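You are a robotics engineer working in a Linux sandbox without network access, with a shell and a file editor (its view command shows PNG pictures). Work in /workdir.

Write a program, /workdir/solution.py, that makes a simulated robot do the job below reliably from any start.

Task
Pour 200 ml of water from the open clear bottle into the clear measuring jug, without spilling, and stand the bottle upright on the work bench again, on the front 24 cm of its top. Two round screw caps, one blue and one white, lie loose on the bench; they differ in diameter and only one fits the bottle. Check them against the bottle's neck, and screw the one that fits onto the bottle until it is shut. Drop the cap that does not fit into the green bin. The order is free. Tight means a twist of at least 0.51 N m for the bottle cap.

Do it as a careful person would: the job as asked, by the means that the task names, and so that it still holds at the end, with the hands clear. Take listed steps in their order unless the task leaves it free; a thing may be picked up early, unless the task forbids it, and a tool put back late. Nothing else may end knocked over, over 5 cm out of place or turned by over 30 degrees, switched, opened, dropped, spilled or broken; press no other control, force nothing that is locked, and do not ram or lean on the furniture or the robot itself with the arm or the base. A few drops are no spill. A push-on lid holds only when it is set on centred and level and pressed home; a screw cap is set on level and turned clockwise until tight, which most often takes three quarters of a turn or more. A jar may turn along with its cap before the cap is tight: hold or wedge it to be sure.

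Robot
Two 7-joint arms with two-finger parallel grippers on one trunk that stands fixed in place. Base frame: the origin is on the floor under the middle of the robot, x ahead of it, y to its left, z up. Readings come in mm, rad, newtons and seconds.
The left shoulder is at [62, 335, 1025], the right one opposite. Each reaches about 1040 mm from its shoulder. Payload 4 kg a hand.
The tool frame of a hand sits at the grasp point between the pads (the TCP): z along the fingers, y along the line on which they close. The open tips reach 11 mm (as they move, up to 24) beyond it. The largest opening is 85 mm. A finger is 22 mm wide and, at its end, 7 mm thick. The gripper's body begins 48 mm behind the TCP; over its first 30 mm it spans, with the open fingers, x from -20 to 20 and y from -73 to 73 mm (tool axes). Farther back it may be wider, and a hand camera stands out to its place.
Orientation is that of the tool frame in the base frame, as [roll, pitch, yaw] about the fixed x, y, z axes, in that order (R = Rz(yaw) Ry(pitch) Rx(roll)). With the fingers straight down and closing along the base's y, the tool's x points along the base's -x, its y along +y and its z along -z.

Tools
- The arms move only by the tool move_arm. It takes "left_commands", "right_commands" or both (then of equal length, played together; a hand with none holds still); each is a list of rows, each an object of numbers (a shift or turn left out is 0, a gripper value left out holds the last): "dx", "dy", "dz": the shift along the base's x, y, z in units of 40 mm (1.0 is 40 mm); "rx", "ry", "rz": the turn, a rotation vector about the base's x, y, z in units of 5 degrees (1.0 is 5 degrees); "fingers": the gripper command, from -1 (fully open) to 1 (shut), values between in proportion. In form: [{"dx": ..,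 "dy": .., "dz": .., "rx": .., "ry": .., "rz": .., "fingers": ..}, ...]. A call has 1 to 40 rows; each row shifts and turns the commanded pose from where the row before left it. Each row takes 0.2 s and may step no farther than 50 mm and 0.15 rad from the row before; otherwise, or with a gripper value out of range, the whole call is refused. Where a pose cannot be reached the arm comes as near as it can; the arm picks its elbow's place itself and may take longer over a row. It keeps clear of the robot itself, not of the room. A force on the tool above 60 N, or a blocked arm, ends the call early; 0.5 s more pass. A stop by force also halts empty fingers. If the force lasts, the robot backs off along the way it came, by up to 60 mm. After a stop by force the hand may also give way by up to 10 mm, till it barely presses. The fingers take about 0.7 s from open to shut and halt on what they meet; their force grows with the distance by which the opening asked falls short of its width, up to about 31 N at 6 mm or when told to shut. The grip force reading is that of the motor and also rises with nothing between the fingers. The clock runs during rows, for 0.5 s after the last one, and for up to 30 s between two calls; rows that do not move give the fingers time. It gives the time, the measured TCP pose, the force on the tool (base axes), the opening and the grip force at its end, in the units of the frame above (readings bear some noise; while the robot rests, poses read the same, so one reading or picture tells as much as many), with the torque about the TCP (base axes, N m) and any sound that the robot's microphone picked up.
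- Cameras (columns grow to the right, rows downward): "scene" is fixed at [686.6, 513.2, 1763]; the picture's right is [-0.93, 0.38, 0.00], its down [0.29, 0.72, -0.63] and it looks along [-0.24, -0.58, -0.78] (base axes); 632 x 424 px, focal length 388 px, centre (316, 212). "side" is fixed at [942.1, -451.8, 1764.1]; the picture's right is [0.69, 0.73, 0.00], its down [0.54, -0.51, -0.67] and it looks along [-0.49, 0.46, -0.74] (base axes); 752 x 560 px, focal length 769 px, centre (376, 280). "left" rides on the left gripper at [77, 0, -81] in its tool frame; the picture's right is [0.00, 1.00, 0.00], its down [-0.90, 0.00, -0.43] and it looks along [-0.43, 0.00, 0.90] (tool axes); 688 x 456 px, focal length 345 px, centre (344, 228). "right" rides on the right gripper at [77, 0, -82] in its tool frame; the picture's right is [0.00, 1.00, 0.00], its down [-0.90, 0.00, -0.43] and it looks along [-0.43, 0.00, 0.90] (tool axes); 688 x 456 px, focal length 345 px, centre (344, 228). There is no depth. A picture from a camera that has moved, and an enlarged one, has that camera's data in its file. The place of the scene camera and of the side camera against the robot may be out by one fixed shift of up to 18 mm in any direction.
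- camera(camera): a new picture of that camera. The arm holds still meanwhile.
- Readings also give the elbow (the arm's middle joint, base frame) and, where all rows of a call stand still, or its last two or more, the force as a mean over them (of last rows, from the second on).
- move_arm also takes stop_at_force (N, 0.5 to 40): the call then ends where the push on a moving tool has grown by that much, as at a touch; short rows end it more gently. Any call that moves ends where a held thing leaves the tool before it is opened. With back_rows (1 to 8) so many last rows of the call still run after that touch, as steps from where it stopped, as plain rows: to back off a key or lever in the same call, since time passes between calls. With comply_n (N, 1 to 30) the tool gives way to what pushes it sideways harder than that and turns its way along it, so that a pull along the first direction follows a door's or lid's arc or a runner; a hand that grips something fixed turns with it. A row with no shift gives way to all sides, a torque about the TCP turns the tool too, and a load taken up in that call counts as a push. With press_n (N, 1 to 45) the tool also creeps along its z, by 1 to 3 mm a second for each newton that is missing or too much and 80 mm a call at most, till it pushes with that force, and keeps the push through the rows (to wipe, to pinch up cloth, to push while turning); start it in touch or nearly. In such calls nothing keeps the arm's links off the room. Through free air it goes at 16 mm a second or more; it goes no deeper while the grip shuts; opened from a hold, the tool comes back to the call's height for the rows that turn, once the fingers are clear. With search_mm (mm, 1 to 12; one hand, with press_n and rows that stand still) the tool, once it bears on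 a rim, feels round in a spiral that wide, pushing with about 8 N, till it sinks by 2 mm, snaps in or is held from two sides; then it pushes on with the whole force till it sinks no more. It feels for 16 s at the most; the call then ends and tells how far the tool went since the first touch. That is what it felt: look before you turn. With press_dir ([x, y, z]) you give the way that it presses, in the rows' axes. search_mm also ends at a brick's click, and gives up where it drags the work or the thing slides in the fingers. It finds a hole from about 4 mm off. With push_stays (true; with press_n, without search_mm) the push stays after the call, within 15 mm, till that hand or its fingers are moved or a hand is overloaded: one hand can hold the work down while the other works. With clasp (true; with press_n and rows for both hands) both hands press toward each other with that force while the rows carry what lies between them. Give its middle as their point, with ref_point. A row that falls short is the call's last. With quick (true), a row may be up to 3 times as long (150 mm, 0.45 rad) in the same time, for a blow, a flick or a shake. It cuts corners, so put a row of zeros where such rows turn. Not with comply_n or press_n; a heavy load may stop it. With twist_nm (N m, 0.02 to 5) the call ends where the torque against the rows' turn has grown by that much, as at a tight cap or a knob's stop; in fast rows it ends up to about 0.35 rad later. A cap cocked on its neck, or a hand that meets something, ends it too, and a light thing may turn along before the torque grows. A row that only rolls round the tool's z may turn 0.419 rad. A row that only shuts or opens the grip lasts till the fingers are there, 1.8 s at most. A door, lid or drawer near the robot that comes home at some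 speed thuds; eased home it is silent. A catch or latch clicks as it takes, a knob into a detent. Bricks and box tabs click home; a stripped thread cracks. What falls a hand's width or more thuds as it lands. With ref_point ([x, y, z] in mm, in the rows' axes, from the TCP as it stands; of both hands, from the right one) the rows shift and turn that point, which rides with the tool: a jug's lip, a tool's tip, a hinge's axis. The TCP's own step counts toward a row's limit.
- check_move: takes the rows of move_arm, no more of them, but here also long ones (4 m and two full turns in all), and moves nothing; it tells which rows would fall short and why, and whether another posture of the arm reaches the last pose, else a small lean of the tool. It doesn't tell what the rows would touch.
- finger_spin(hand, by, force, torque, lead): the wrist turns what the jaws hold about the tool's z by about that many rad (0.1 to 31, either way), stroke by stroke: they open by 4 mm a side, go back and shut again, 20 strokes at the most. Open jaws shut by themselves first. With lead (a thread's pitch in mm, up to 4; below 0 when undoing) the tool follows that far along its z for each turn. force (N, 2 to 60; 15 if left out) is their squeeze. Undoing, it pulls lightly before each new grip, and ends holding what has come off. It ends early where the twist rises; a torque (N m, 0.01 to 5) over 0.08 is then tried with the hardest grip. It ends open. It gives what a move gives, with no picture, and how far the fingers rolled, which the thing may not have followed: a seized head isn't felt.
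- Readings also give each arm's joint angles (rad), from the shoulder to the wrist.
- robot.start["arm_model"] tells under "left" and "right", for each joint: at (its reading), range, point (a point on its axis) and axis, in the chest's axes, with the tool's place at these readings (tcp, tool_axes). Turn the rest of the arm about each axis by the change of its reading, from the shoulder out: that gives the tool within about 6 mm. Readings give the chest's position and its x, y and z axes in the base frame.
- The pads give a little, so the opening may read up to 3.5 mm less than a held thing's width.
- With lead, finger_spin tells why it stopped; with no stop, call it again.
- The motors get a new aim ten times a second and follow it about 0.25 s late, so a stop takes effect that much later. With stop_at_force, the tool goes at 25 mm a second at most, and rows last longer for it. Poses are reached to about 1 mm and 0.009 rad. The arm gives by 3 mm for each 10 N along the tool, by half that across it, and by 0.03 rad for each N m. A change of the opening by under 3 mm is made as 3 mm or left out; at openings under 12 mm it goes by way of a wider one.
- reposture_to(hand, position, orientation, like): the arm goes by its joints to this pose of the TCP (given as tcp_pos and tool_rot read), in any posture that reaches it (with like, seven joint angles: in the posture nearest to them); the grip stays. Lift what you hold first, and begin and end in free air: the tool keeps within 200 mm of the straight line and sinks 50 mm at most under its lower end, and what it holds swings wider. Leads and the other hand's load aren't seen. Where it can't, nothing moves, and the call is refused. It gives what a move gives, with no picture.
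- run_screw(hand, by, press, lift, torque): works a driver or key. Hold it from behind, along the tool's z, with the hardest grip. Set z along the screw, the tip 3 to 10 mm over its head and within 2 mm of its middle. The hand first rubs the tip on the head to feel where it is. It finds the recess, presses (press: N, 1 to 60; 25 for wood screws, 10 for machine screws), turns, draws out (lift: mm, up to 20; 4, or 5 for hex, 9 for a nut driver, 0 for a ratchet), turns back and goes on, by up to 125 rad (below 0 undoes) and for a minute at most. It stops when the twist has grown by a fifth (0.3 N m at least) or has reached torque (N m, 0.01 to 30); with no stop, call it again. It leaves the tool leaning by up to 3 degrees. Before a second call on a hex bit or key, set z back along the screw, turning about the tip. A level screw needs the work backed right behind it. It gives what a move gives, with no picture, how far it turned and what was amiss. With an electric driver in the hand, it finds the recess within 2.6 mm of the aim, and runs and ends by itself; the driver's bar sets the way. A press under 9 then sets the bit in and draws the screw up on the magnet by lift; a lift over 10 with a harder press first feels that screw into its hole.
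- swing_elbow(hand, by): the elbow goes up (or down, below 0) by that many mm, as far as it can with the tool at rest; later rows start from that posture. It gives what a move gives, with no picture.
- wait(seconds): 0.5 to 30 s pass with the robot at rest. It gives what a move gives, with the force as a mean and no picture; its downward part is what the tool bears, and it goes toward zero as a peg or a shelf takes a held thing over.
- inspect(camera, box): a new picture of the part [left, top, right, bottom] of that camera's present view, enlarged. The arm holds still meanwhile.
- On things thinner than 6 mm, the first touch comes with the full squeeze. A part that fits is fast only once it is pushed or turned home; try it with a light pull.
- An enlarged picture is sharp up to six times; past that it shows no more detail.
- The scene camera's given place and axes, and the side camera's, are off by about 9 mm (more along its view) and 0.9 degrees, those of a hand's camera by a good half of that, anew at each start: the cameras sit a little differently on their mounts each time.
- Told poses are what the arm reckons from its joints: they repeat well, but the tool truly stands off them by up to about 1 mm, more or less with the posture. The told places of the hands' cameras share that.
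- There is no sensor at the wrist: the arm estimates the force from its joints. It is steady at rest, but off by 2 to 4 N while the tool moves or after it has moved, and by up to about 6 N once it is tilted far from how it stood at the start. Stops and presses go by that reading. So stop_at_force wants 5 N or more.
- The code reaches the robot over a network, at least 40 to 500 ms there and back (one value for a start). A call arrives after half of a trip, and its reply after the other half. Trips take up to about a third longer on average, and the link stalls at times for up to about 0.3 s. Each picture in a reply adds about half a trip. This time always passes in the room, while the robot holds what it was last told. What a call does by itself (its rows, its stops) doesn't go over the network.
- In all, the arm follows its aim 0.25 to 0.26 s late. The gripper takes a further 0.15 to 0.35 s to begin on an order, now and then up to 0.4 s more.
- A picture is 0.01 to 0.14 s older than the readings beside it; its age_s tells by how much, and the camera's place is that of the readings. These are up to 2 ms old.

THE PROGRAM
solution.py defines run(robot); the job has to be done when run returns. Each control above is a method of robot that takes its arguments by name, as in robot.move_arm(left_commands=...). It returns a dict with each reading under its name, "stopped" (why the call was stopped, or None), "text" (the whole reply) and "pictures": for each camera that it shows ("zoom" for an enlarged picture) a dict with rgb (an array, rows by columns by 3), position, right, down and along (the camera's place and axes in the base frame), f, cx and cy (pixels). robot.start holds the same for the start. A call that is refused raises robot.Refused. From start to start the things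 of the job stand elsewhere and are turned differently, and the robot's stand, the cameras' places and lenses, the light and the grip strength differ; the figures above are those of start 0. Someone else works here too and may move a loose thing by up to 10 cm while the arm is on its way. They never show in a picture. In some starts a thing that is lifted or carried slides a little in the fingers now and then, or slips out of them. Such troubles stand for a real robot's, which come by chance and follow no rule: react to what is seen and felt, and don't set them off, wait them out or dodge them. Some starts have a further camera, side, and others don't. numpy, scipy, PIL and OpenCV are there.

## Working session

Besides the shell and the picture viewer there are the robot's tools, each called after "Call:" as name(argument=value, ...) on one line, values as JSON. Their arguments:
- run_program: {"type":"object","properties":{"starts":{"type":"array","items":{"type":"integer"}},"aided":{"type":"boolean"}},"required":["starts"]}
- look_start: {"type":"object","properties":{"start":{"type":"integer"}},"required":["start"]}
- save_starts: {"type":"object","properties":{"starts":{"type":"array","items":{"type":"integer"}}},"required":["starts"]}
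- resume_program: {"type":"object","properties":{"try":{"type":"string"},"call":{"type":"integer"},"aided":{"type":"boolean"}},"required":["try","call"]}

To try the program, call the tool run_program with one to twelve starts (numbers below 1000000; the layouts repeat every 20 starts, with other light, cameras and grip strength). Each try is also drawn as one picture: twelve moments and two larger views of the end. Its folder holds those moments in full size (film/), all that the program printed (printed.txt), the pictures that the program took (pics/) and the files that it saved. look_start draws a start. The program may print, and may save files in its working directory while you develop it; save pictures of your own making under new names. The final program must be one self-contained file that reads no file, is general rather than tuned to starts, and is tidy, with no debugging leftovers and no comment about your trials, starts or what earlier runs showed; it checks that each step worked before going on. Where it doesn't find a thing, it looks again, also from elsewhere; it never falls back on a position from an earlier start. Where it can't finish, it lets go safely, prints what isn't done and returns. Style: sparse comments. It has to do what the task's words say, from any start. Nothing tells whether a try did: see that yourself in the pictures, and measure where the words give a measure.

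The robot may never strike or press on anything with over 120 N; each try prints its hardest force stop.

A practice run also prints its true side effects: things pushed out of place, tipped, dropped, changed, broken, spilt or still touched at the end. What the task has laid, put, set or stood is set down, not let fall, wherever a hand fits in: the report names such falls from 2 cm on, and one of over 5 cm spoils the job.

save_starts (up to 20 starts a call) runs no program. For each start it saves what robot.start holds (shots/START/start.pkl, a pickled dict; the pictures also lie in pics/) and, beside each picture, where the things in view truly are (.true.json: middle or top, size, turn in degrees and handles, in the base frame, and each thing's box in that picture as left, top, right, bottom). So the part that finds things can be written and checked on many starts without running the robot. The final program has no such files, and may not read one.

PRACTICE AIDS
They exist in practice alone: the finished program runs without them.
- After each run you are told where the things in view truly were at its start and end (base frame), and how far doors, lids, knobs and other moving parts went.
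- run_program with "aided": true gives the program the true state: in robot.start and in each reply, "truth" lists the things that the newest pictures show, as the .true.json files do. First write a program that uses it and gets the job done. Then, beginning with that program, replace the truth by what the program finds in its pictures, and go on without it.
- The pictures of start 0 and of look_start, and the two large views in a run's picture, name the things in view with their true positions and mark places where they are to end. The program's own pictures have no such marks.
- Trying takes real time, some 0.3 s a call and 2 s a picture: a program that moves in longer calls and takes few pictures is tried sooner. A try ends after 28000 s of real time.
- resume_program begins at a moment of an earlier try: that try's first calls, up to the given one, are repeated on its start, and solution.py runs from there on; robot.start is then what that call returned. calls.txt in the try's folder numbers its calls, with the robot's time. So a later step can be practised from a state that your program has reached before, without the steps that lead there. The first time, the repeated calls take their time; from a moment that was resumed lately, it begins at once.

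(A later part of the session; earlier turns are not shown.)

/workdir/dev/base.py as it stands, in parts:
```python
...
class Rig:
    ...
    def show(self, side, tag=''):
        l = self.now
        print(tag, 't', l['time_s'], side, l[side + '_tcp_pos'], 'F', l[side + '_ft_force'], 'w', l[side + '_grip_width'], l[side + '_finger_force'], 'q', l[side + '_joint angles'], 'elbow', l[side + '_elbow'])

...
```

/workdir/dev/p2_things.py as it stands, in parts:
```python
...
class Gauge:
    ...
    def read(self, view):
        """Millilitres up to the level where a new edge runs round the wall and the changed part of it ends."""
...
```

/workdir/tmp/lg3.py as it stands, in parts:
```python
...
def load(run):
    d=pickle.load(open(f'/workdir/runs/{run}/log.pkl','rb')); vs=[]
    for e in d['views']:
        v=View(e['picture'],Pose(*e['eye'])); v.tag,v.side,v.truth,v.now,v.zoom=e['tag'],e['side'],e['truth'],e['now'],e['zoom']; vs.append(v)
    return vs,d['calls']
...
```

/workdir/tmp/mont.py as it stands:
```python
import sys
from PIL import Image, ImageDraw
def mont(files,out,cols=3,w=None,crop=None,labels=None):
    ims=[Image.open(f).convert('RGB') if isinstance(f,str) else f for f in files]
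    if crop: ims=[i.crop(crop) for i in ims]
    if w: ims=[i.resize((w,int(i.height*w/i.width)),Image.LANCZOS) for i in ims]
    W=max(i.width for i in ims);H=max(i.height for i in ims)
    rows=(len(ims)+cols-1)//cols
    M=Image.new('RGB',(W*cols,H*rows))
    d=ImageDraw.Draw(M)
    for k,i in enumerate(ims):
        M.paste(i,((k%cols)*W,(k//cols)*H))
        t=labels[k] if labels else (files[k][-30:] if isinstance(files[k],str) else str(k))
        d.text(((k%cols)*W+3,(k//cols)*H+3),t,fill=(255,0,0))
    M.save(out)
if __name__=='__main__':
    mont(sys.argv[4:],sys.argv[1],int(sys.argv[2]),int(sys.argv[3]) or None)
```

```bash
cd /workdir && cat dev/p4_job.py
```

```text
# ---------------------------------------------------------------- the job

class Job:
    def __init__(self, robot):
        readings = dict(robot.start)
        self.left, self.right = self.arms = [Arm(robot, side, readings) for side in ('left', 'right')]
        self.bench = Bench(np.array([600, -30, self.left.shoulder[2] - 145]))
        self.fitting = self.spare = None
        self.poured = 0.0

    # Looking

    def views_round(self, arm, target):
        views = [arm.look()]
        for side in (-110, -40, 40, 110):
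            path = arm.route([arm.vantage(target, bearing(target - arm.shoulder) + side * arm.mirror)])
            if path:
                arm.follow(path, exact=False)
                views.append(arm.look())
        arm.park()
        if not arm.calibrated:
            arm.calibrate(views)
        return views

    def survey(self):
        """Looks over the bench, again from other places while a thing is not found; returns the views and what is unseen."""
        bench = self.bench
        unseen = [thing for thing in bench.things if thing not in (self.left.load, bench.bottle.cap)]
        all_views = []
        for x, y in ((-60, 190), (30, 130), (-110, 440)):
            views = []
            for arm in self.arms:
                if arm.load is None:
                    arm.adopt('down')
                    views += self.views_round(arm, bench.middle + [x, y * arm.mirror, 0])
            all_views += views
            unseen = [thing for thing in unseen if not thing.search(views, bench.places())]
            if not unseen:
                break
        return all_views, unseen

    def take_stock(self):
        """Finds everything and checks the caps against the neck: the one that fits is as wide as the neck's collar."""
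        views, unseen = self.survey()
        if unseen:
            raise Trouble('not found: ' + ', '.join(thing.name for thing in unseen))
        self.bench.measure(views)
        collar = self.bench.bottle.collar_radius(views)
        self.fitting, self.spare = sorted(self.bench.caps, key=lambda cap: abs(cap.radii[0] - collar))
        print(f'The collar of the neck is {2 * collar:.0f} mm wide: the {self.fitting.name} '
              f'({2 * self.fitting.radii[0]:.0f} mm) fits, the {self.spare.name} ({2 * self.spare.radii[0]:.0f} mm) does not.')

    def confirm(self, view, thing):
        if self.bench.missed(view, [thing]):
            raise Missing(thing)

    def withdraw(self):
        """Parks the hands; the one that has reached farther across goes first."""
        for arm in sorted(self.arms, key=lambda arm: arm.pose.p[1] * arm.mirror):
            arm.leave(self.bench.ceiling)
            arm.park()

    # Getting to things

    def plan(self, arm, options, skip):
        """The clearest and cheapest of the options (cost, pose, run-up): a path to above it, and the way down."""
        rated = []
        for cost, pose, run_up in sorted(options, key=lambda option: option[0]):
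            if sum(total < cost for total, _ in rated) > 5:
                break
            near = pose.back(run_up)
            if arm.strain(pose) or arm.strain(near):
                continue
            way = [arm.lifted(near, self.bench.ceiling), near, pose]
            gap = min(self.bench.gap(np.concatenate([step.place(arm.body) for step in start.line_to(end, 30)]), skipped)
                      for start, end, skipped in ((way[0], near, None), (near, pose, skip)))
            if gap > 3:
                rated.append((cost + max(0, 25 - gap) ** 2 / 8, way))
        for fresh in (False, True):
            for _, way in sorted(rated, key=lambda item: item[0])[:12]:
                path = arm.route(way)
                if path:
                    return path, way
            arm.park()
        raise Trouble(f'the {arm.side} hand has no clear way')

    def approach(self, arm, thing, options, skip=None):
        """Brings the hand to one of the options' poses at the thing, looking before every step; returns the last view."""
        bench = self.bench
        if thing.foot is None:
            raise Trouble(f'the {thing.name} is not found')
        for _ in range(3):
            path, (high, near, pose) = self.plan(arm, options(), skip)
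            arm.follow(path)
            planned, views = thing.foot, []
            for step in high.line_to(near, 80) + (near.line_to(pose, 55) if norm(pose.p - near.p) else []):
                view = arm.look()
                missed = bench.missed(view, [thing, bench.bottle, bench.jug, bench.bin])
                if missed:
                    break
                if bench.share_shown(view, thing) > 0.55 and thing not in bench.trusted:
                    views.append(view)
                    thing.foot = thing.refine(views, thing.foot)[0]
                arm.enter(step.shifted(thing.foot - planned))
            else:
                return view
            if not missed.search([view], area(missed.foot, 130, 2.5)):
                break
            DBG('found nearby', missed.name, missed.foot)
            arm.leave(bench.ceiling)
        raise Missing(missed)

    def let_go(self, arm, opening=-1):
        arm.load.foot = np.r_[arm.carried.p[:2], self.bench.z]
        arm.load = None
        arm.fingers(opening)

    def free_spots(self):
        """Places on the front strip with room for both hands to work on the bottle, each with its cost."""
        bench = self.bench
        for x, y in itertools.product((80, 110, 140, 170), range(100, 381, 20)):
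            spot = np.array([bench.edge + x, y, bench.z])
            room = min(thing.gap(spot + 8 * UP) for thing in bench.standing)
            if room > BOTTLE_R + 20 and not self.left.strain(Pose(spot + 270 * UP, aim(0, 90))):
                yield max(0, 140 - room) + abs(x - 110) / 5 + abs(y - 260) / 8, spot

    def set_down(self):
        """Stands what the left hand holds on a free spot and backs off."""
        arm = self.left
        best = -75 if arm.posture == 'level' else 60
        options = [(cost + abs(turn) / 3, arm.holding(Pose(spot + 24 * UP, turned(best + turn))), 0)
                   for cost, spot in self.free_spots() for turn in (0, 15, -15)]
        path, (_, low, _) = self.plan(arm, options, None)
        arm.follow(path)
        arm.enter(low)
        if not arm.touch_down(38):
            raise Trouble(f'the {arm.load.name} did not meet the bench')
        DBG('touch', arm.carried.p)
        arm.follow([arm.pose.shifted(0.5 * UP)])
        self.let_go(arm)
        arm.way_out = []
        arm.follow([arm.pose.back(90)], mm=25)

    # The bottle and the jug

    def grasps_of_bottle(self, best, height, run_ups):
        grip = self.bench.bottle.foot + height * UP
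        for turn, dip, run_up in itertools.product(span(48, 8), (10, 18), run_ups):
            yield abs(turn) / 3 + 2 * (dip - 10) + (run_ups[0] - run_up) / 10, Pose(grip, aim(best + turn, dip)), run_up

    def take_bottle(self):
        arm, bottle = self.left, self.bench.bottle
        arm.adopt('level')
        self.approach(arm, bottle, lambda: self.grasps_of_bottle(-65, 106, (100, 75)), bottle)
        arm.take(bottle)
        arm.way_out = []
        arm.follow([arm.pose.shifted(15 * UP)], mm=8)
        arm.leave(self.bench.ceiling)
        DBG('bottle lifted', arm.look() and arm.reading('grip_width'))

    def face_jug(self):
        """Brings the right camera low down in front of the jug."""
        arm, jug = self.right, self.bench.jug
        arm.adopt('down')

        def options():
            for heading, distance in itertools.product(range(20, 111, 10), (265, 245)):
                R = aim(heading, 43, 180)
                eye = jug.foot + 95 * UP - distance * toward(heading)
                yield abs(heading - 50) / 3 + (265 - distance) / 2, Pose(eye - R @ arm.mount.p, R), 0

        self.approach(arm, jug, options)

    def pouring_poses(self, heading):
        """The tool's pose at each tilt of the bottle, with its lip over the jug and as low as is safe."""
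        arm, jug = self.left, self.bench.jug
        lip = np.array([0, -NECK_R, BOTTLE_H])

        def pose(tilt, height):
            R = turned(tilt, toward(heading)) @ turned(heading)
            return arm.holding(Pose(jug.foot + 25 * toward(heading + 90) + height * UP - R @ lip, R))

        tilts = range(0, 111, 10)
        heights = [next((height for height in range(JUG_H + 40, 420, 5)
                         if self.bench.gap(pose(tilt, height).place(arm.body)) > 20), 420) for tilt in tilts]
        return lambda tilt: pose(tilt, np.interp(tilt, tilts, heights))

    def over_jug(self):
        """Carries the bottle over the jug and tilts it, though not so far that it runs."""
        arm = self.left
        for heading in (-30, -45, -60, -15, -75, 0):
            pose = self.pouring_poses(heading)
            way = [arm.lifted(pose(tilt), self.bench.ceiling) for tilt in (0, 20, 40, 55)]
            if arm.reaches(way + [pose(tilt) for tilt in (60, 70, 80, 90, 98)]):
                arm.follow(way[:1])
                arm.way_out = way[:-1]
                arm.follow(way[1:])
                return pose
        raise Trouble('the bottle cannot be tilted over the jug')

    def pour(self):
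        bench, left, right = self.bench, self.left, self.right
        if self.poured:
            raise Trouble(f'only about {self.poured:.0f} ml were poured')
        if left.load is None:
            self.face_jug()
            self.take_bottle()
        if not right.way_out:
            self.face_jug()
        pose = self.over_jug()
        view = right.look()
        self.confirm(view, bench.jug)
        left.way_out.append(left.pose)
        left.follow([pose(60), pose(66)], mm=12, rad=0.04)
        box = view.box_round(bench.jug.foot + np.concatenate([circle(52, 0), circle(55, 55)]))
        gauge = Gauge(right.look(box), bench.jug.foot)
        DBG('gauge', gauge.foot, gauge.fit)
        if gauge.fit < 0.25:
            raise Trouble('the foot of the jug is not clear to see')
        self.run_water(pose, lambda: gauge.read(right.look(box, settle=False)))
        left.follow([pose(70), pose(60)], rad=0.05)
        left.leave(bench.ceiling)
        print(f'Poured {self.poured:.0f} ml.')

    def run_water(self, pose, read):
        """Tilts in steps. What a step sets free runs out with a lag, so that is counted as pending."""
        arm, ml_per_degree, lag = self.left, 21.5, 3.0
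        tilt, pending = 66.0, 0.0
        for _ in range(4):
            while self.poured < WANTED_ML - 5 and tilt < 100:
                began = arm.readings['time_s']
                step = np.clip(0.7 * (WANTED_ML + 10 - self.poured - pending) / ml_per_degree, 0, 2)
                tilt, pending = tilt + step, pending + step * ml_per_degree
                arm.follow([pose(tilt)], rad=0.02)
                seen = read()
                run_out = pending * (1 - np.exp((began - arm.readings['time_s']) / lag))
                pending -= run_out
                if self.poured > 90:
                    seen = np.clip((seen + self.poured + run_out) / 2, self.poured + run_out / 3, self.poured + run_out + 15)
                self.poured = min(seen, self.poured + 80)
                DBG('pour', round(tilt, 2), round(self.poured), round(pending), arm.readings['time_s'])
            arm.follow([pose(tilt - 8)], rad=0.05)
            arm.call('wait', seconds=2.5)
            self.poured = read()
            DBG('still', self.poured)
            if self.poured > WANTED_ML - 8 or tilt >= 100:
                break
            arm.follow([pose(tilt)], rad=0.02)

    def stand_bottle(self):
        bench, arm = self.bench, self.left
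        if arm.load is not bench.bottle:
            if bench.bottle.foot is None:
                raise Trouble('the bottle is not to be seen')
            if BOTTLE_R < bench.bottle.foot[0] - bench.edge < FRONT_STRIP - BOTTLE_R:
                return
            self.take_bottle()
        DBG('bottle carried', arm.look() and arm.reading('grip_width'))
        self.set_down()
        self.confirm(arm.look(), bench.bottle)
        self.withdraw()

    # The caps

    def take_cap(self, cap, leans):
        arm = self.left
        if arm.load:
            raise Trouble(f'the left hand still holds the {arm.load.name}')
        arm.adopt('down')

        def options():
            outward = bearing(cap.foot - arm.shoulder)
            for turn, lean in itertools.product(span(150, 15), leans):
                R, tilt = aim(outward + turn, 90 - lean), np.radians(abs(lean))
                height = 3 + 8.8 * np.cos(tilt) + 11 * np.sin(tilt)
                yield abs(turn - 30) / 15 + abs(lean), Pose(cap.foot + height * UP - 14 * R[:, 2], R), 90

        self.approach(arm, cap, options, cap)
        arm.take(cap)
        arm.leave(self.bench.ceiling)

    def over_neck(self, pose_at, run_up):
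        """Approaches the pose that pose_at gives for one of the hand's headings; returns the last view."""
        arm, bottle = self.left, self.bench.bottle

        def options():
            for turn in span(120, 15):
                heading = bearing(bottle.foot - arm.shoulder) + turn
                yield abs(turn - 45) / 15 + abs((heading - arm.heading + 180) % 360 - 180) / 30, pose_at(heading), run_up

        return self.approach(arm, bottle, options, bottle)

    def seat_cap(self):
        """Lowers the cap until it has sunk over the neck, and lets go of it there."""
        arm, bottle, cap = self.left, self.bench.bottle, self.fitting
        self.take_cap(cap, (0, 8, -8, 16, -16))

        def above(height, heading):
            return arm.holding(Pose(bottle.foot + (BOTTLE_H + height) * UP, turned(heading)))

        for offset in (np.zeros(3), *circle(2, 0, 5)):
            view = self.over_neck(lambda heading: above(75, heading), 0)
            arm.load_pose = arm.load_pose @ Pose(cap.slide(view.within(arm.carried)), np.eye(3))
            DBG('neck', bottle.foot, arm.load_pose.p)
            arm.enter(above(7, arm.heading).shifted(offset))
            touched = arm.touch_down(22)
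            DBG('seat', touched, arm.carried.p - bottle.foot)
            if touched and arm.carried.p[2] < bottle.foot[2] + SEAT_Z + 4:
                bottle.cap, arm.load = cap, None
                return
            arm.leave(self.bench.ceiling)
        raise Trouble('the cap does not go over the neck')

    def hold_bottle(self):
        arm, bottle = self.right, self.bench.bottle
        path, (_, near, pose) = self.plan(arm, self.grasps_of_bottle(65, 85, (170,)), bottle)
        arm.follow(path)
        arm.enter(near)
        arm.enter(pose)
        arm.grip(bottle)

    def cap_on_neck(self):
        """The pose of the cap's top, seen between the open fingers."""
        bottle, cap, view = self.bench.bottle, self.fitting, self.left.look()
        foot, score = bottle.refine([view], bottle.foot)
        if score < cap.LEAST:
            bottle.cap = None
            raise Trouble('the cap is not on the neck')
        top = fit_disc([view], foot + (SEAT_Z + CAP_H) * UP, cap.radii[0] - 0.2, [0, 1, 2, 4, 5])[0]
        DBG('cap on neck', score, foot - bottle.foot, top.p - bottle.foot, np.degrees(logv(top.R)), 'tcp', self.left.pose.p - bottle.foot)
        bottle.foot = np.r_[top.p[:2], self.bench.z]
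        return top

    def spin_cap(self, by):
        return self.left.call('finger_spin', hand='left', by=by, force=25, torque=TIGHT_NM, lead=3 * np.sign(by))

    def shut_bottle(self):
        bench, left, right, bottle = self.bench, self.left, self.right, self.bench.bottle

        def on_cap(heading):
            return Pose(bottle.foot + (SEAT_Z + 25.5) * UP, aim(heading, 90))

        right.adopt('level')
        if bottle.cap is None:
            self.seat_cap()
        else:
            self.over_neck(on_cap, 70)
        left.fingers(-0.45)
        left.way_out = []
        self.cap_on_neck()
        self.hold_bottle()
        self.cap_on_neck()
        left.follow([on_cap(left.heading)], mm=10)
        for _ in range(4):
            reply = self.spin_cap(8)
            DBG('spin', reply['stopped'], reply['fingers rolled'], reply['strokes'], left.pose.p - bottle.foot, left.reading('grip_width'))
            if reply['stopped'] and reply['fingers rolled'] < 0.25:
                break
        else:
            raise Trouble('the cap does not come tight')
        self.cap_on_neck()
        self.clear_hands()

    def bin_spare_cap(self):
        arm, box, cap = self.left, self.bench.bin, self.spare
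        if cap.foot is not None and box.from_wall(cap.foot) < 0:
            return
        self.take_cap(cap, span(36, 6))

        def options():
            outward = bearing(box.foot - arm.shoulder)
            for along, turn, lean in itertools.product((-25, 0, 25), span(120, 15), (0, 10, 20, 30)):
                R = turned(-lean, toward(outward + 90)) @ aim(outward + turn, 90)
                foot = box.foot + along * toward(box.yaw) + (15 + lean / 3) * UP
                yield abs(along) / 8 + abs(turn) / 20 + lean / 3, Pose(foot - R @ arm.load_pose.p, R), 90

        self.approach(arm, box, options)
        self.let_go(arm, -0.5)
        arm.leave(self.bench.ceiling)
        arm.fingers(-1)
        if not (cap.search([arm.look()] * 2, area(box.foot, 80, 2)) and box.from_wall(cap.foot) < 0):
            cap.foot = None
            raise Trouble(f'the {cap.name} is not seen in the bin')
        arm.park()

    # The whole

    def clear_hands(self):
        """Opens and parks the hands; a cap is set down, the bottle is kept."""
        self.right.fingers(-1)
        if self.left.load is None and self.left.reading('grip_width') < 58:
            self.left.fingers(-0.45)
        if self.left.load in self.bench.caps:
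            self.left.leave(self.bench.ceiling)
            self.set_down()
        self.withdraw()
        if self.left.load is None:
            self.left.fingers(-1)

    def attempt(self, step):
        """Does the step; after trouble, gets the hands clear, looks over the bench and tries again."""
        self.bench.trusted = []
        for tries_left in range(4, -1, -1):
            try:
                step()
                return True
            except Trouble as trouble:
                print(f'Trouble: {trouble}.')
                DBG('TROUBLE', step.__name__, trouble)
                self.clear_hands()
                if tries_left:
                    unseen = self.survey()[1]
                    DBG('surveyed', [thing.name for thing in unseen], [thing.foot for thing in self.bench.things])
                    if isinstance(trouble, Missing) and trouble.thing not in unseen and norm(trouble.thing.foot - trouble.foot) < 6:
                        self.bench.trusted.append(trouble.thing)
        return False


def run(robot):
    job = Job(robot)
    undone = {job.pour: 'pouring the water', job.stand_bottle: 'standing the bottle on the front of the bench',
              job.shut_bottle: 'shutting the bottle', job.bin_spare_cap: 'putting the other cap into the bin'}
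    try:
        job.take_stock()
        for step in list(undone):
            if job.attempt(step):
                del undone[step]
    except Trouble as trouble:
        print(f'Giving up: {trouble}.')
    print('Not done: ' + '; '.join(undone.values()) + '.' if undone else 'The job is done.')
```

```bash
cd /workdir && cat dev/p9_dev.py; cat tmp/lg3.py; ls dev tmp runs | head -150
```

```text
# ================= development logging (not part of the final program)
import pickle, sys, time, traceback
np.set_printoptions(precision=1, suppress=True, linewidth=200, legacy='1.25')
LOG = dict(views=[], calls=[], notes=[])
TRUTH, NOW = {}, {}
NAME = {'bottle': 'water bottle', 'jug': 'measuring jug', 'green bin': 'passed bin', 'blue cap': 'bottle cap', 'white cap': 'canister cap'}
def DBG(*a):
    LOG['notes'].append((NOW.get('time_s'), len(LOG['calls']), ' '.join(str(round(x, 2)) if isinstance(x, float) else str(x) for x in a)))
def where():
    f, names = sys._getframe(2), []
    while f:
        if isinstance(f.f_locals.get('self'), Job): names.append(f.f_code.co_name)
        f = f.f_back
    return '/'.join(names[::-1])
_call, _look, _run, _missed, _survey, _cal = Arm.call, Arm.look, run, Bench.missed, Job.take_stock, Arm.calibrate
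MOUNT = {}
def call(self, tool, **a):
    t0 = time.time()
    try:
        r = _call(self, tool, **a)
    except Trouble as e:
        DBG('refused', e); raise
    NOW.update({k: v for k, v in r.items() if k not in ('pictures', 'truth')})
    for t in r.get('truth', []): TRUTH[t['name']] = t
    LOG['calls'].append((tool, self.side, where(), a, {k: v for k, v in r.items() if k != 'pictures'}, time.time() - t0))
    if r.get('stopped') and not (tool == 'finger_spin' or a.get('stop_at_force') == 8): DBG('stopped', where(), r['stopped'])
    return r
def look(self, box=None, settle=True):
    v = _look(self, box, settle)
    LOG['views'].append(dict(picture=v.picture, pose=tuple(self.pose), tag=where(), side=self.side, truth=dict(TRUTH), now=dict(self.readings, pictures=None), zoom=box is not None))
    MOUNT[self.side] = self.mount
    return v
def cal(self, views):
    _cal(self, views); MOUNT[self.side] = self.mount
def err(t):
    if NAME[t.name] not in TRUTH or t.foot is None: return t.foot
    T = TRUTH[NAME[t.name]]
    return (t.foot[:2] - T['centre'][:2] + (14.5 * toward(T['yaw'])[:2] if t.name == 'jug' else 0))
def missed(self, view, things):
    m = _missed(self, view, things)
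    if m: DBG('MISSED', where(), m.name, self.share_shown(view, m), m.refine([view], m.foot)[1], 'err', err(m), 'view', len(LOG['views']) - 1)
    return m
def stock(self):
    _survey(self); b = self.bench
    DBG('survey', b.z, b.edge, *[f'{t.name} {err(t)}' for t in b.things], b.jug.yaw, b.bin.yaw, [c.radii[0].round(1) for c in b.caps])
Arm.call, Arm.look, Bench.missed, Job.take_stock, Arm.calibrate = call, look, missed, stock, cal
if DRY:
    def dry(self, pose, read):
        self.poured = 200
    Job.run_water = dry
def run(robot):
    t0 = time.time()
    try:
        _run(robot)
    except Exception:
        print(traceback.format_exc()[-900:]); DBG('CRASH', traceback.format_exc())
    finally:
        for e in LOG['views']:
            e['eye'] = tuple(Pose(*e['pose']) @ MOUNT[e['side']])
        DBG('real', round(time.time() - t0), 'cpu', round(time.process_time()), 'MB', __import__('resource').getrusage(0).ru_maxrss // 1024, {n: round(sum(c[5] for c in LOG['calls'] if c[0] == n)) for n in {c[0] for c in LOG['calls']}})
        pickle.dump(LOG, open('log.pkl', 'wb'))
        open('notes.txt', 'w').write('\n'.join(f'{t} #{n} {s}' for t, n, s in LOG['notes']) + '\n')
import pickle,sys,glob,time,os,json
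sys.path.insert(0,'/workdir/tmp')
from mont import mont
from PIL import Image
for f in sorted(glob.glob('/workdir/dev/p[0-8]_*.py')): exec(compile(open(f).read(),f,'exec'))
np.set_printoptions(precision=2,suppress=True,linewidth=220)
NAME={'bottle':'water bottle','jug':'measuring jug','green bin':'passed bin','blue cap':'bottle cap','white cap':'canister cap'}
def truth(k):
    T={}
    for f in glob.glob(f'/workdir/shots/{k%20}/pics/*.true.json'):
        d=json.load(open(f))
        for t in (d if isinstance(d,list) else d.get('things',d)): T[t['name']]=t
    return T
def foot_of(T,name):
    t=T[NAME[name]]; return np.r_[t['centre'][:2],880]-(14.5*toward(t['yaw']) if name=='jug' else 0)
def im(v,flip=False):
    a=v.rgb if hasattr(v,'rgb') else v
    return Image.fromarray(np.ascontiguousarray(np.clip(a[::-1,::-1] if flip else a,0,255).astype('uint8')))
def draw(v,curves,scale=1,flip=False,box=None,col=(255,0,0)):
    a=np.clip(v.rgb,0,255).astype('uint8'); o=np.zeros(2)
    if box is not None: box=np.array(box).astype(int); a=a[box[1]:box[3],box[0]:box[2]]; o=np.array(box[:2])
    a=cv2.resize(a,None,fx=scale,fy=scale,interpolation=cv2.INTER_CUBIC)
    for c in curves:
        for u in (v.project(c).reshape(-1,2)+.5-o)*scale-.5:
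            if abs(u).max()<1e4: cv2.circle(a,tuple(np.round(u).astype(int).tolist()),1,col,-1)
    return im(a,flip)
def load(run):
    d=pickle.load(open(f'/workdir/runs/{run}/log.pkl','rb')); vs=[]
    for e in d['views']:
        v=View(e['picture'],Pose(*e['eye'])); v.tag,v.side,v.truth,v.now,v.zoom=e['tag'],e['side'],e['truth'],e['now'],e['zoom']; vs.append(v)
    return vs,d['calls']
def tool(now,s): return Pose(np.array(now[s+'_tcp_pos']),Rot.from_euler('xyz',now[s+'_tool_rot']).as_matrix())
dev:
base.py
calib.py
e1.py
e2.py
e3.py
e4.py
e5.py
exp_lib.py
kin.py
p0_head.py
p1_view.py
p2_things.py
p3_arm.py
p4_job.py
p9_dev.py
s1.py

runs:
002_start0
003_start0
004_start1
004_start10
004_start3
004_start7
005_start0
005_start1
005_start2
005_start4
005_start5
005_start8
006_start0
006_start12
007_start0
008_start0
008_start3
009_start0
010_start0
010_start1
010_start10
010_start11
010_start2
010_start3
010_start4
010_start5
010_start6
010_start7
010_start8
010_start9
011_start0
011_start1
011_start10
011_start11
011_start2
011_start3
011_start5
011_start7

tmp:
f1.py
f2.py
f3.py
g1.py
g2.py
g3.py
g4.py
g5.py
g6.py
h1.py
j1.py
j2.py
j3.py
j4.py
j5.py
k1.py
k2.py
k3.py
k4.py
lay.py
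lg.py
lg2.py
lg3.py
m1.png
m2.png
mont.py
n1.py
n2.py
n3.py
prof.py
q.py
survey.pkl
t1.py
t2.py
```

```bash
cd /workdir && cp -r dev old/v2_dev && for k in 0 1 2 3 5 7 10 11; do echo "== $k"; grep -E "neck|seat|spin|TROUBLE|MISSED|touch|still|stopped" runs/011_start$k/notes.txt; done; ls runs/011_start0; cat runs/011_start0/printed.txt
```

```text
== 0
72.6 #44 MISSED attempt/pour/face_jug/approach bottle 1.0 0.15795153 err [-0.1 -0.1] view 10
72.6 #44 TROUBLE pour the bottle is not seen where it was
227.2 #166 still 203.31
250.6 #174 touch [485.7 299.3 879.6]
323.1 #214 neck [484.9 299.  879.4] [ 2.8  0.5 25.4]
328.3 #216 seat True [  1.1  -0.3 198.1]
333.2 #222 neck [485.2 299.  879.4] [ 1.3  0.5 24.7]
339.0 #224 seat True [  0.8  -0.5 189.5]
341.4 #227 cap on neck 0.88 [-1.3 -0.6  0. ] [ -0.3   0.1 205.3] [-1. -1.  0.] tcp [ -0.2  -0.9 214.3]
362.1 #234 cap on neck 0.89 [ 0.2 -1.1  0. ] [  1.1  -0.4 205. ] [-1.2 -0.7  0. ] tcp [  0.5  -1.1 214.3]
394.1 #236 spin the twist at the wrist rose to the torque asked for 4.43 4 [ -0.1  -0.3 211.1] 61.6
407.3 #237 spin the twist at the wrist rose to the torque asked for 0.02 2 [  0.4  -0.4 211.5] 61.6
408.4 #239 cap on neck 0.67 [1.3 0.  0. ] [  0.5  -0.  202.3] [-1.  -0.1  0. ] tcp [  0.4  -0.4 211.5]
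475.8 #284 real 1362 cpu 58 MB 445 {'camera': 79, 'finger_spin': 91, 'check_move': 57, 'inspect': 99, 'reposture_to': 52, 'move_arm': 779, 'wait': 109}
== 1
162.5 #112 still 200.94
185.1 #120 touch [538.9 259.7 880. ]
254.3 #160 neck [537.8 259.3 880. ] [ 0.3  0.4 25.8]
259.7 #162 seat True [ -0.3   0.6 197.6]
264.6 #168 neck [538.2 259.3 880. ] [-0.   0.4 25.9]
269.9 #170 seat True [  1.7   0.3 197.6]
275.0 #176 neck [537.6 259.3 880. ] [ 0.5  0.4 25.3]
280.3 #178 seat True [  0.7   1.9 198.3]
285.2 #184 neck [537.8 259.  880. ] [-0.6  0.4 25.4]
290.5 #186 seat True [ -1.    1.4 197.9]
295.5 #192 neck [538.1 259.5 880. ] [ 0.1  0.4 25.2]
300.8 #194 seat True [ -1.5  -0.7 198.2]
305.8 #200 neck [537.8 259.1 880. ] [ 0.3  0.4 24.3]
311.0 #202 seat True [  1.   -1.8 199. ]
312.7 #203 TROUBLE shut_bottle the cap does not go over the neck
327.7 #209 touch [536.9 100.1 881.2]
465.1 #290 neck [538.3 259.5 880. ] [ 0.7 -0.3 26.7]
471.1 #292 seat True [  0.6  -0.4 188.1]
473.6 #295 cap on neck 0.92 [ 0.2 -1.1  0. ] [  1.2  -0.4 205.7] [-0.3 -1.2  0. ] tcp [  0.1  -0.8 214.9]
495.7 #302 cap on neck 0.92 [-0.9 -1.1  0. ] [ -0.1  -0.6 204.7] [-0.8 -0.6  0. ] tcp [ -0.7  -0.3 214.6]
527.5 #304 spin the twist at the wrist rose to the torque asked for 4.61 4 [  0.4  -0.2 211.1] 61.2
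539.8 #305 spin the twist at the wrist rose to the torque asked for 0.04 2 [  0.6  -0.8 211.9] 61.2
540.9 #307 cap on neck 0.7 [ 2.4 -0.2  0. ] [  1.3  -0.2 202.4] [-0.7 -0.1  0. ] tcp [  0.6  -0.8 212. ]
611.9 #352 real 1626 cpu 65 MB 445 {'finger_spin': 90, 'move_arm': 942, 'inspect': 108, 'wait': 129, 'reposture_to': 79, 'check_move': 77, 'camera': 91}
== 2
157.9 #120 still 203.83
179.4 #128 touch [487.5 299.4 894.2]
249.5 #168 neck [486.3 304.4 879.5] [-0.9  0.4 26.1]
255.3 #170 seat True [ -0.8  -0.  188.2]
257.8 #173 cap on neck 0.86 [-1.1  1.1  0. ] [ -0.1   1.7 205.1] [-0.8 -1.3  0. ] tcp [ -0.4   0.7 214.3]
278.2 #180 cap on neck 0.85 [-0.7 -0.7  0. ] [ -0.2  -0.1 204.5] [-0.8 -0.7  0. ] tcp [ -0.3  -0.9 214.3]
309.5 #182 spin the twist at the wrist rose to the torque asked for 4.43 4 [  1.4   0.4 209.9] 61.7
322.6 #183 spin the twist at the wrist rose to the torque asked for 0.02 2 [  1.4  -0.1 210.3] 61.7
323.7 #185 cap on neck 0.68 [ 1.7 -0.2  0. ] [  0.6   0.1 202.1] [-0.9 -0.6  0. ] tcp [  1.4  -0.1 210.3]
391.7 #230 real 1256 cpu 39 MB 445 {'reposture_to': 43, 'move_arm': 736, 'check_move': 39, 'finger_spin': 100, 'inspect': 120, 'wait': 82, 'camera': 58}
== 3
159.0 #116 still 207.64
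181.1 #124 touch [485.8 299.2 880.7]
249.8 #164 neck [484.7 301.1 879.5] [ 1.  -0.2 24.6]
255.5 #166 seat True [ -0.   -0.2 189.9]
258.1 #169 cap on neck 0.91 [-1.9 -0.7  0. ] [ -0.8  -0.  205.6] [-0.6 -0.9  0. ] tcp [ -0.8  -0.7 214.4]
278.4 #176 cap on neck 0.88 [ 0.6 -1.3  0. ] [  1.6  -0.4 205.8] [-1.  -0.2  0. ] tcp [ -0.   -0.7 214.4]
310.3 #178 spin the twist at the wrist rose to the torque asked for 4.43 4 [  0.   -1.  211.1] 61.6
323.5 #179 spin the twist at the wrist rose to the torque asked for 0.02 2 [  1.   -1.5 211.2] 61.2
324.6 #181 cap on neck 0.73 [ 0.9 -1.1  0. ] [ -0.2  -1.1 202.2] [-0.4 -0.5  0. ] tcp [  1.1  -1.5 211.1]
391.4 #226 real 1177 cpu 39 MB 445 {'finger_spin': 90, 'move_arm': 693, 'check_move': 37, 'inspect': 94, 'camera': 56, 'wait': 83, 'reposture_to': 44}
== 5
151.9 #120 still 199.83
173.7 #128 touch [487.6 338.3 877.8]
243.4 #168 neck [486.1 340.9 878.6] [-0.3 -0.2 23.9]
249.1 #170 seat True [  1.1   1.  189.8]
251.3 #173 cap on neck 0.91 [-0.6  0.6  0. ] [  0.8   1.9 206.5] [-0.4 -1.1  0. ] tcp [ -0.1   1.1 213.9]
271.3 #180 cap on neck 0.92 [-1.5 -1.1  0. ] [ -0.3  -0.  206.3] [-0.7 -1.   0. ] tcp [ -0.9  -1.2 214. ]
302.5 #182 spin the twist at the wrist rose to the torque asked for 4.43 4 [  0.4  -0.7 210.1] 61.7
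315.3 #183 spin the twist at the wrist rose to the torque asked for 0.02 2 [  0.1  -1.  210.7] 61.1
316.3 #185 cap on neck 0.81 [ 0.9 -1.3  0. ] [  0.2  -1.4 202.8] [-0.9  0.   0. ] tcp [  0.1  -1.  210.7]
381.3 #230 real 1167 cpu 38 MB 445 {'inspect': 85, 'check_move': 32, 'finger_spin': 85, 'reposture_to': 50, 'wait': 86, 'move_arm': 703, 'camera': 51}
== 7
69.7 #44 MISSED attempt/pour/face_jug/approach bottle 1.0 0.108814955 err [-0.6 -2.3] view 10
69.7 #44 TROUBLE pour the bottle is not seen where it was
162.1 #110 MISSED attempt/pour/take_bottle/approach jug 0.84 -0.0 err [-22.2 -79.4] view 23
162.1 #110 TROUBLE pour the jug is not seen where it was
326.6 #244 still 203.31
347.3 #252 touch [487.  298.2 880. ]
416.2 #292 neck [486.  299.4 879.8] [ 1.5 -0.1 25.1]
421.9 #294 seat True [ -0.6   1.  189.4]
424.1 #297 cap on neck 0.85 [-1.3  0.8  0. ] [ -0.7   1.4 205.2] [-0.9 -1.5  0. ] tcp [ -1.2  -1.2 214.4]
444.2 #304 cap on neck 0.89 [-0.4 -0.7  0. ] [ -0.1  -0.2 204.5] [-1.  -0.8  0. ] tcp [ -0.5  -2.6 214.4]
475.7 #306 spin the twist at the wrist rose to the torque asked for 4.43 4 [ -0.1  -0.7 211.3] 61.2
488.8 #307 spin the twist at the wrist rose to the torque asked for 0.02 2 [ -0.3  -0.5 211.8] 61.2
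489.9 #309 cap on neck 0.6 [1.7 1.1 0. ] [  0.8   0.2 202. ] [-0.4 -0.6  0. ] tcp [ -0.4  -0.5 211.8]
559.2 #354 real 1374 cpu 74 MB 445 {'move_arm': 722, 'camera': 93, 'inspect': 75, 'check_move': 74, 'reposture_to': 91, 'finger_spin': 92, 'wait': 108}
== 10
157.7 #120 still 206.09
179.4 #128 touch [436.2 259.9 879.4]
250.7 #168 neck [434.3 262.4 879.2] [ 2.5  0.2 24. ]
255.7 #170 seat True [  1.    0.6 199.5]
260.9 #176 neck [434.1 262.4 879.2] [ 1.5  0.2 24.8]
266.5 #178 seat True [  1.7   0.3 189.4]
268.8 #181 cap on neck 0.88 [-0.2 -1.5  0. ] [  1.6  -0.8 206.2] [-0.5 -1.2  0. ] tcp [  0.3  -0.4 214.2]
290.2 #188 cap on neck 0.91 [ 0.6 -0.2  0. ] [  1.4   0.1 204.9] [-1.1 -0.1  0. ] tcp [ -1.3   0.4 214.1]
321.8 #190 spin the twist at the wrist rose to the torque asked for 4.43 4 [  0.   -0.7 211. ] 61.1
334.9 #191 spin the twist at the wrist rose to the torque asked for 0.02 2 [  0.8  -0.9 211.7] 61.1
336.0 #193 cap on neck 0.72 [ 1.5 -0.7  0. ] [  0.8  -0.7 202.7] [-0.7  0.   0. ] tcp [  0.8  -0.9 211.7]
402.9 #238 real 1265 cpu 43 MB 445 {'move_arm': 761, 'inspect': 109, 'check_move': 33, 'camera': 51, 'wait': 75, 'finger_spin': 104, 'reposture_to': 48}
== 11
175.3 #116 still 203.7
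199.4 #124 touch [487.5 259.8 880. ]
271.7 #164 neck [486.6 259.5 879.8] [ 0.6 -0.2 26.1]
277.0 #166 seat True [  0.5   0.3 198.2]
282.3 #172 neck [486.6 260.1 879.8] [ 1.1 -0.2 25.1]
288.2 #174 seat True [  2.    0.8 189.6]
290.9 #177 cap on neck 0.87 [ 1.3 -0.4  0. ] [  1.6   0.  204.5] [-0.9 -1.2  0. ] tcp [  1.5  -0.4 214.8]
313.1 #184 cap on neck 0.84 [-0.4 -0.2  0. ] [ -0.3  -0.1 203.9] [-1.  -0.5  0. ] tcp [ -0.2  -0.4 214.8]
345.2 #186 spin the twist at the wrist rose to the torque asked for 4.43 4 [  0.2  -0.4 210.1] 61.1
357.6 #187 spin the twist at the wrist rose to the torque asked for 0.02 2 [  0.6  -0.4 210.5] 61.1
358.8 #189 cap on neck 0.52 [2.6 1.3 0. ] [  0.3  -0.  201.3] [-0.4 -0.5  0. ] tcp [  0.6  -0.4 210.5]
433.4 #234 real 1271 cpu 41 MB 445 {'move_arm': 725, 'inspect': 125, 'camera': 60, 'reposture_to': 49, 'check_move': 39, 'wait': 82, 'finger_spin': 106}
calls.txt
film
film.png
log.pkl
notes.txt
pics
printed.txt
solution.py
The collar of the neck is 41 mm wide: the blue cap (41 mm) fits, the white cap (48 mm) does not.
Trouble: the bottle is not seen where it was.
Poured 203 ml.
The job is done.
```

```bash
cd /workdir && cat > tmp/r1.py <<'E'
exec(open('tmp/lg3.py').read())
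vs,calls=load('011_start0')
for i,c in enumerate(calls):
    if 'shut_bottle' in c[2] and c[0] not in('check_move','wait'):
        r=c[4]
        print(i,c[0],c[1],c[2].replace('attempt/',''),{k:(v if not isinstance(v,list) else len(v)) for k,v in c[3].items()},r.get('time_s'),r.get(c[1]+'_tcp_pos'),r.get(c[1]+'_ft_force'),r.get('stopped'))
for c in calls:
    if c[0]=='finger_spin': print(c[4]['text'][:900]); print({k:v for k,v in c[4].items() if k not in('text','truth')})
E
python3 tmp/r1.py; grep -n "" runs/011_start0/calls.txt | sed -n 1,8p
```

```text
186 move_arm right shut_bottle {'right_commands': 1} 264.5 [409.7, -399.2, 1199.3] [-1.5, -0.4, -1.5] None
187 reposture_to right shut_bottle {'hand': 'right', 'position': 3, 'like': 7, 'orientation': 3} 276.2 [470.0, -350.1, 1199.7] [0.6, 0.1, 1.4] None
188 move_arm right shut_bottle {'right_commands': 1} 277.0 [470.0, -350.2, 1199.9] [1.5, 1.0, 0.2] None
190 move_arm left shut_bottle/seat_cap/take_cap {'left_commands': 1} 278.0 [469.9, 350.4, 1200.3] [0.0, 1.9, 1.0] None
191 reposture_to left shut_bottle/seat_cap/take_cap {'hand': 'left', 'position': 3, 'like': 7, 'orientation': 3} 292.2 [409.8, 399.9, 1200.4] [0.0, 0.8, 0.2] None
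192 move_arm left shut_bottle/seat_cap/take_cap {'left_commands': 1} 293.1 [409.7, 400.0, 1200.4] [0.7, 0.9, -0.4] None
194 move_arm left shut_bottle/seat_cap/take_cap/approach {'left_commands': 8} 296.2 [480.4, 120.7, 1124.5] [0.1, -1.2, -1.8] None
196 camera left shut_bottle/seat_cap/take_cap/approach {'camera': 'left'} None None None None
197 move_arm left shut_bottle/seat_cap/take_cap/approach {'left_commands': 4, 'stop_at_force': 14} 300.8 [478.7, 119.6, 1059.9] [0.3, 0.7, 0.5] None
199 camera left shut_bottle/seat_cap/take_cap/approach {'camera': 'left'} None None None None
200 move_arm left shut_bottle/seat_cap/take_cap/approach {'left_commands': 4, 'stop_at_force': 14} 306.2 [478.2, 118.6, 995.2] [-0.5, 0.8, 0.5] None
202 camera left shut_bottle/seat_cap/take_cap/approach {'camera': 'left'} None None None None
203 move_arm left shut_bottle/seat_cap/take_cap/approach {'left_commands': 3, 'stop_at_force': 14} 310.0 [479.5, 120.0, 949.4] [1.0, 0.8, 0.1] None
205 camera left shut_bottle/seat_cap/take_cap/approach {'camera': 'left'} None None None None
206 move_arm left shut_bottle/seat_cap/take_cap/approach {'left_commands': 3, 'stop_at_force': 14} 313.8 [479.0, 120.1, 905.1] [0.5, -1.1, -0.1] None
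207 move_arm left shut_bottle/seat_cap/take_cap {'left_commands': 1} 316.2 [478.7, 120.0, 905.2] [0.1, -1.1, -0.7] None
208 move_arm left shut_bottle/seat_cap/take_cap {'left_commands': 11} 319.0 [480.6, 120.3, 1126.7] [-0.1, 0.2, -0.9] None
210 move_arm left shut_bottle/seat_cap/over_neck/approach {'left_commands': 5} 320.9 [485.1, 300.4, 1178.6] [-0.3, -0.7, -0.7] None
212 camera left shut_bottle/seat_cap/over_neck/approach {'camera': 'left'} None None None None
213 move_arm left shut_bottle/seat_cap/over_neck/approach {'left_commands': 1, 'stop_at_force': 14} 323.1 [484.3, 298.5, 1178.7] [-0.6, -1.0, -0.7] None
214 move_arm left shut_bottle/seat_cap {'left_commands': 4, 'stop_at_force': 14} 326.6 [482.7, 296.7, 1110.0] [-0.9, 1.0, 0.9] None
215 move_arm left shut_bottle/seat_cap {'left_commands': 8, 'stop_at_force': 8} 328.3 [483.6, 297.0, 1103.0] [-0.2, -0.2, -0.2] stopped in row 6 (left hand): the force on the tool changed by as much as was asked; the commanded pose now lies on the row's line, as far along as the tool got
216 move_arm left shut_bottle/seat_cap {'left_commands': 5} 330.0 [484.3, 299.8, 1178.7] [-0.3, 0.5, -1.0] None
218 move_arm left shut_bottle/seat_cap/over_neck/approach {'left_commands': 1} 331.0 [482.9, 297.7, 1177.8] [-0.4, 0.6, -0.8] None
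220 camera left shut_bottle/seat_cap/over_neck/approach {'camera': 'left'} None None None None
221 move_arm left shut_bottle/seat_cap/over_neck/approach {'left_commands': 1, 'stop_at_force': 14} 333.2 [483.1, 297.9, 1177.5] [-0.4, 0.3, -0.7] None
222 move_arm left shut_bottle/seat_cap {'left_commands': 4, 'stop_at_force': 14} 336.7 [484.9, 297.8, 1109.4] [0.5, -0.2, -0.4] None
223 move_arm left shut_bottle/seat_cap {'left_commands': 8, 'stop_at_force': 8} 339.0 [485.0, 298.1, 1093.7] [-1.1, -0.1, 1.1] stopped in row 8 (left hand): the force on the tool changed by as much as was asked; the commanded pose now lies on the row's line, as far along as the tool got
224 move_arm left shut_bottle {'left_commands': 1} 340.2 [485.0, 298.1, 1093.7] [-0.6, -0.2, 0.5] None
226 camera left shut_bottle/cap_on_neck {'camera': 'left'} None None None None
228 move_arm right shut_bottle/hold_bottle {'right_commands': 12} 345.0 [413.1, 148.1, 1141.0] [1.5, 0.0, -0.9] None
229 move_arm right shut_bottle/hold_bottle {'right_commands': 8, 'stop_at_force': 14} 351.5 [413.9, 147.1, 994.0] [-0.2, 1.2, 1.8] None
230 move_arm right shut_bottle/hold_bottle {'right_commands': 9, 'stop_at_force': 14} 359.0 [485.2, 299.0, 964.2] [1.0, 0.1, 0.8] None
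231 move_arm right shut_bottle/hold_bottle {'right_commands': 1} 360.9 [485.7, 298.6, 964.0] [0.0, 0.6, 0.6] None
233 camera left shut_bottle/cap_on_neck {'camera': 'left'} None None None None
234 move_arm left shut_bottle {'left_commands': 1} 363.2 [485.5, 299.1, 1092.7] [1.1, -0.7, 0.5] None
235 finger_spin left shut_bottle/spin_cap {'hand': 'left', 'by': 8, 'force': 25, 'torque': 0.7, 'lead': np.int64(3)} 394.1 [485.8, 298.4, 1090.5] [-0.5, 1.4, 0.1] the twist at the wrist rose to the torque asked for
236 finger_spin left shut_bottle/spin_cap {'hand': 'left', 'by': 8, 'force': 25, 'torque': 0.7, 'lead': np.int64(3)} 407.3 [486.3, 298.3, 1090.9] [-0.1, 0.4, -0.1] the twist at the wrist rose to the torque asked for
238 camera left shut_bottle/cap_on_neck {'camera': 'left'} None None None None
239 move_arm right shut_bottle/clear_hands {'right_commands': 1} 409.9 [485.7, 298.6, 964.1] [2.2, 0.6, 1.4] None
240 move_arm right shut_bottle/clear_hands/withdraw {'right_commands': 12} 412.9 [412.7, 147.9, 1142.1] [0.5, 0.5, 0.0] None
242 move_arm right shut_bottle/clear_hands/withdraw {'right_commands': 12} 416.2 [469.6, -349.9, 1199.1] [1.2, 2.7, 1.6] None
243 move_arm left shut_bottle/clear_hands/withdraw {'left_commands': 3} 417.5 [486.2, 298.5, 1125.0] [-0.4, -0.3, -0.2] None
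245 move_arm left shut_bottle/clear_hands/withdraw {'left_commands': 7} 419.6 [409.6, 399.7, 1199.4] [-0.1, 0.9, -0.9] None
246 move_arm left shut_bottle/clear_hands {'left_commands': 1} 421.1 [409.6, 399.7, 1199.2] [0.1, 0.8, -1.1] None
time_s: 394.1
left_tcp_pos: [485.8, 298.4, 1090.5]
left_tool_rot: [3.138, -0.004, 0.248]
left_ft_force: [-0.5, 1.4, 0.1]
left_mean force: [-0.64, 1.24, 0.25]
left_ft_torque: [-0.15, 0.04, 0.12]
left_grip_width: 61.6
left_finger_force: 0.1
left_joint angles: [0.588, 0.309, 0.735, 1.414, -0.208, 1.494, -0.112]
left_elbow: [173.0, 263.0, 1424.0]
right_tcp_pos: [485.6, 298.7, 964.0]
right_tool_rot: [3.114, -1.4, 1.164]
right_ft_force: [0.1, 0.9, 2.7]
right_mean force: [0.83, 0.84, 2.09]
right_ft_torque: [-0.49, 0.61, 0.22]
right_grip_width: 71.2
right_finger_force: 31.2
right_joint angles: [0.663, 0.899, -0.312, 1.805, 0.286, -0.89, 0.115]
right_elbow: [322.1, -133.1, 1288.2]
chest position: [-0.1, -0.0, 1024.7]
chest axes: [[1.0, 0.0, 0.0], [0.0, 1.0, 0.0], [0.0, 0.0, 1.0]]
fingers rolled: 4.433
strokes: 4
stopped: the twist at the wrist rose to the torque asked for
{'stopped': 'the twist at the wrist rose to the torque asked for', 'time_s': 394.1, 'left_tcp_pos': [485.8, 298.4, 1090.5], 'left_tool_rot': [3.138, -0.004, 0.248], 'left_ft_force': [-0.5, 1.4, 0.1], 'left_mean force': [-0.64, 1.24, 0.25], 'left_ft_torque': [-0.15, 0.04, 0.12], 'left_grip_width': 61.6, 'left_finger_force': 0.1, 'left_joint angles': [0.588, 0.309, 0.735, 1.414, -0.208, 1.494, -0.112], 'left_elbow': [173.0, 263.0, 1424.0], 'right_tcp_pos': [485.6, 298.7, 964.0], 'right_tool_rot': [3.114, -1.4, 1.164], 'right_ft_force': [0.1, 0.9, 2.7], 'right_mean force': [0.83, 0.84, 2.09], 'right_ft_torque': [-0.49, 0.61, 0.22], 'right_grip_width': 71.2, 'right_finger_force': 31.2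, 'right_joint angles': [0.663, 0.899, -0.312, 1.805, 0.286, -0.89, 0.115], 'right_elbow': [322.1, -133.1, 1288.2], 'chest position': [-0.1, -0.0, 1024.7], 'chest axes': [[1.0, 0.0, 0.0], [0.0, 1.0, 0.0], [0.0, 0.0, 1.0]], 'fingers rolled': 4.433, 'strokes': 4}
time_s: 407.3
left_tcp_pos: [486.3, 298.3, 1090.9]
left_tool_rot: [-3.142, -0.003, 0.173]
left_ft_force: [-0.1, 0.4, -0.1]
left_mean force: [0.06, 0.46, -0.14]
left_ft_torque: [0.07, -0.04, 0.11]
left_grip_width: 61.6
left_finger_force: 0.1
left_joint angles: [0.569, 0.305, 0.702, 1.41, -0.195, 1.494, -0.047]
left_elbow: [174.0, 266.1, 1425.1]
right_tcp_pos: [485.7, 298.6, 964.0]
right_tool_rot: [3.114, -1.4, 1.166]
right_ft_force: [2.3, 0.3, 1.4]
right_mean force: [2.08, 0.32, 0.87]
right_ft_torque: [-0.42, 0.72, 0.55]
right_grip_width: 71.2
right_finger_force: 30.8
right_joint angles: [0.663, 0.899, -0.312, 1.805, 0.286, -0.89, 0.115]
right_elbow: [322.1, -133.1, 1288.2]
chest position: [-0.1, -0.0, 1024.7]
chest axes: [[1.0, 0.0, 0.0], [0.0, 1.0, 0.0], [0.0, 0.0, 1.0]]
fingers rolled: 0.017
strokes: 2
stopped: the twist at the wrist rose to the torque asked for
{'stopped': 'the twist at the wrist rose to the torque asked for', 'time_s': 407.3, 'left_tcp_pos': [486.3, 298.3, 1090.9], 'left_tool_rot': [-3.142, -0.003, 0.173], 'left_ft_force': [-0.1, 0.4, -0.1], 'left_mean force': [0.06, 0.46, -0.14], 'left_ft_torque': [0.07, -0.04, 0.11], 'left_grip_width': 61.6, 'left_finger_force': 0.1, 'left_joint angles': [0.569, 0.305, 0.702, 1.41, -0.195, 1.494, -0.047], 'left_elbow': [174.0, 266.1, 1425.1], 'right_tcp_pos': [485.7, 298.6, 964.0], 'right_tool_rot': [3.114, -1.4, 1.166], 'right_ft_force': [2.3, 0.3, 1.4], 'right_mean force': [2.08, 0.32, 0.87], 'right_ft_torque': [-0.42, 0.72, 0.55], 'right_grip_width': 71.2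, 'right_finger_force': 30.8, 'right_joint angles': [0.663, 0.899, -0.312, 1.805, 0.286, -0.89, 0.115], 'right_elbow': [322.1, -133.1, 1288.2], 'chest position': [-0.1, -0.0, 1024.7], 'chest axes': [[1.0, 0.0, 0.0], [0.0, 1.0, 0.0], [0.0, 0.0, 1.0]], 'fingers rolled': 0.017, 'strokes': 2}
1:1 1.2 s wait
2:2 1.3 s camera
3:3 1.5 s check_move
4:4 3.6 s move_arm
5:5 4.7 s wait
6:6 4.8 s camera
7:7 5.0 s check_move
8:8 7.5 s move_arm
```

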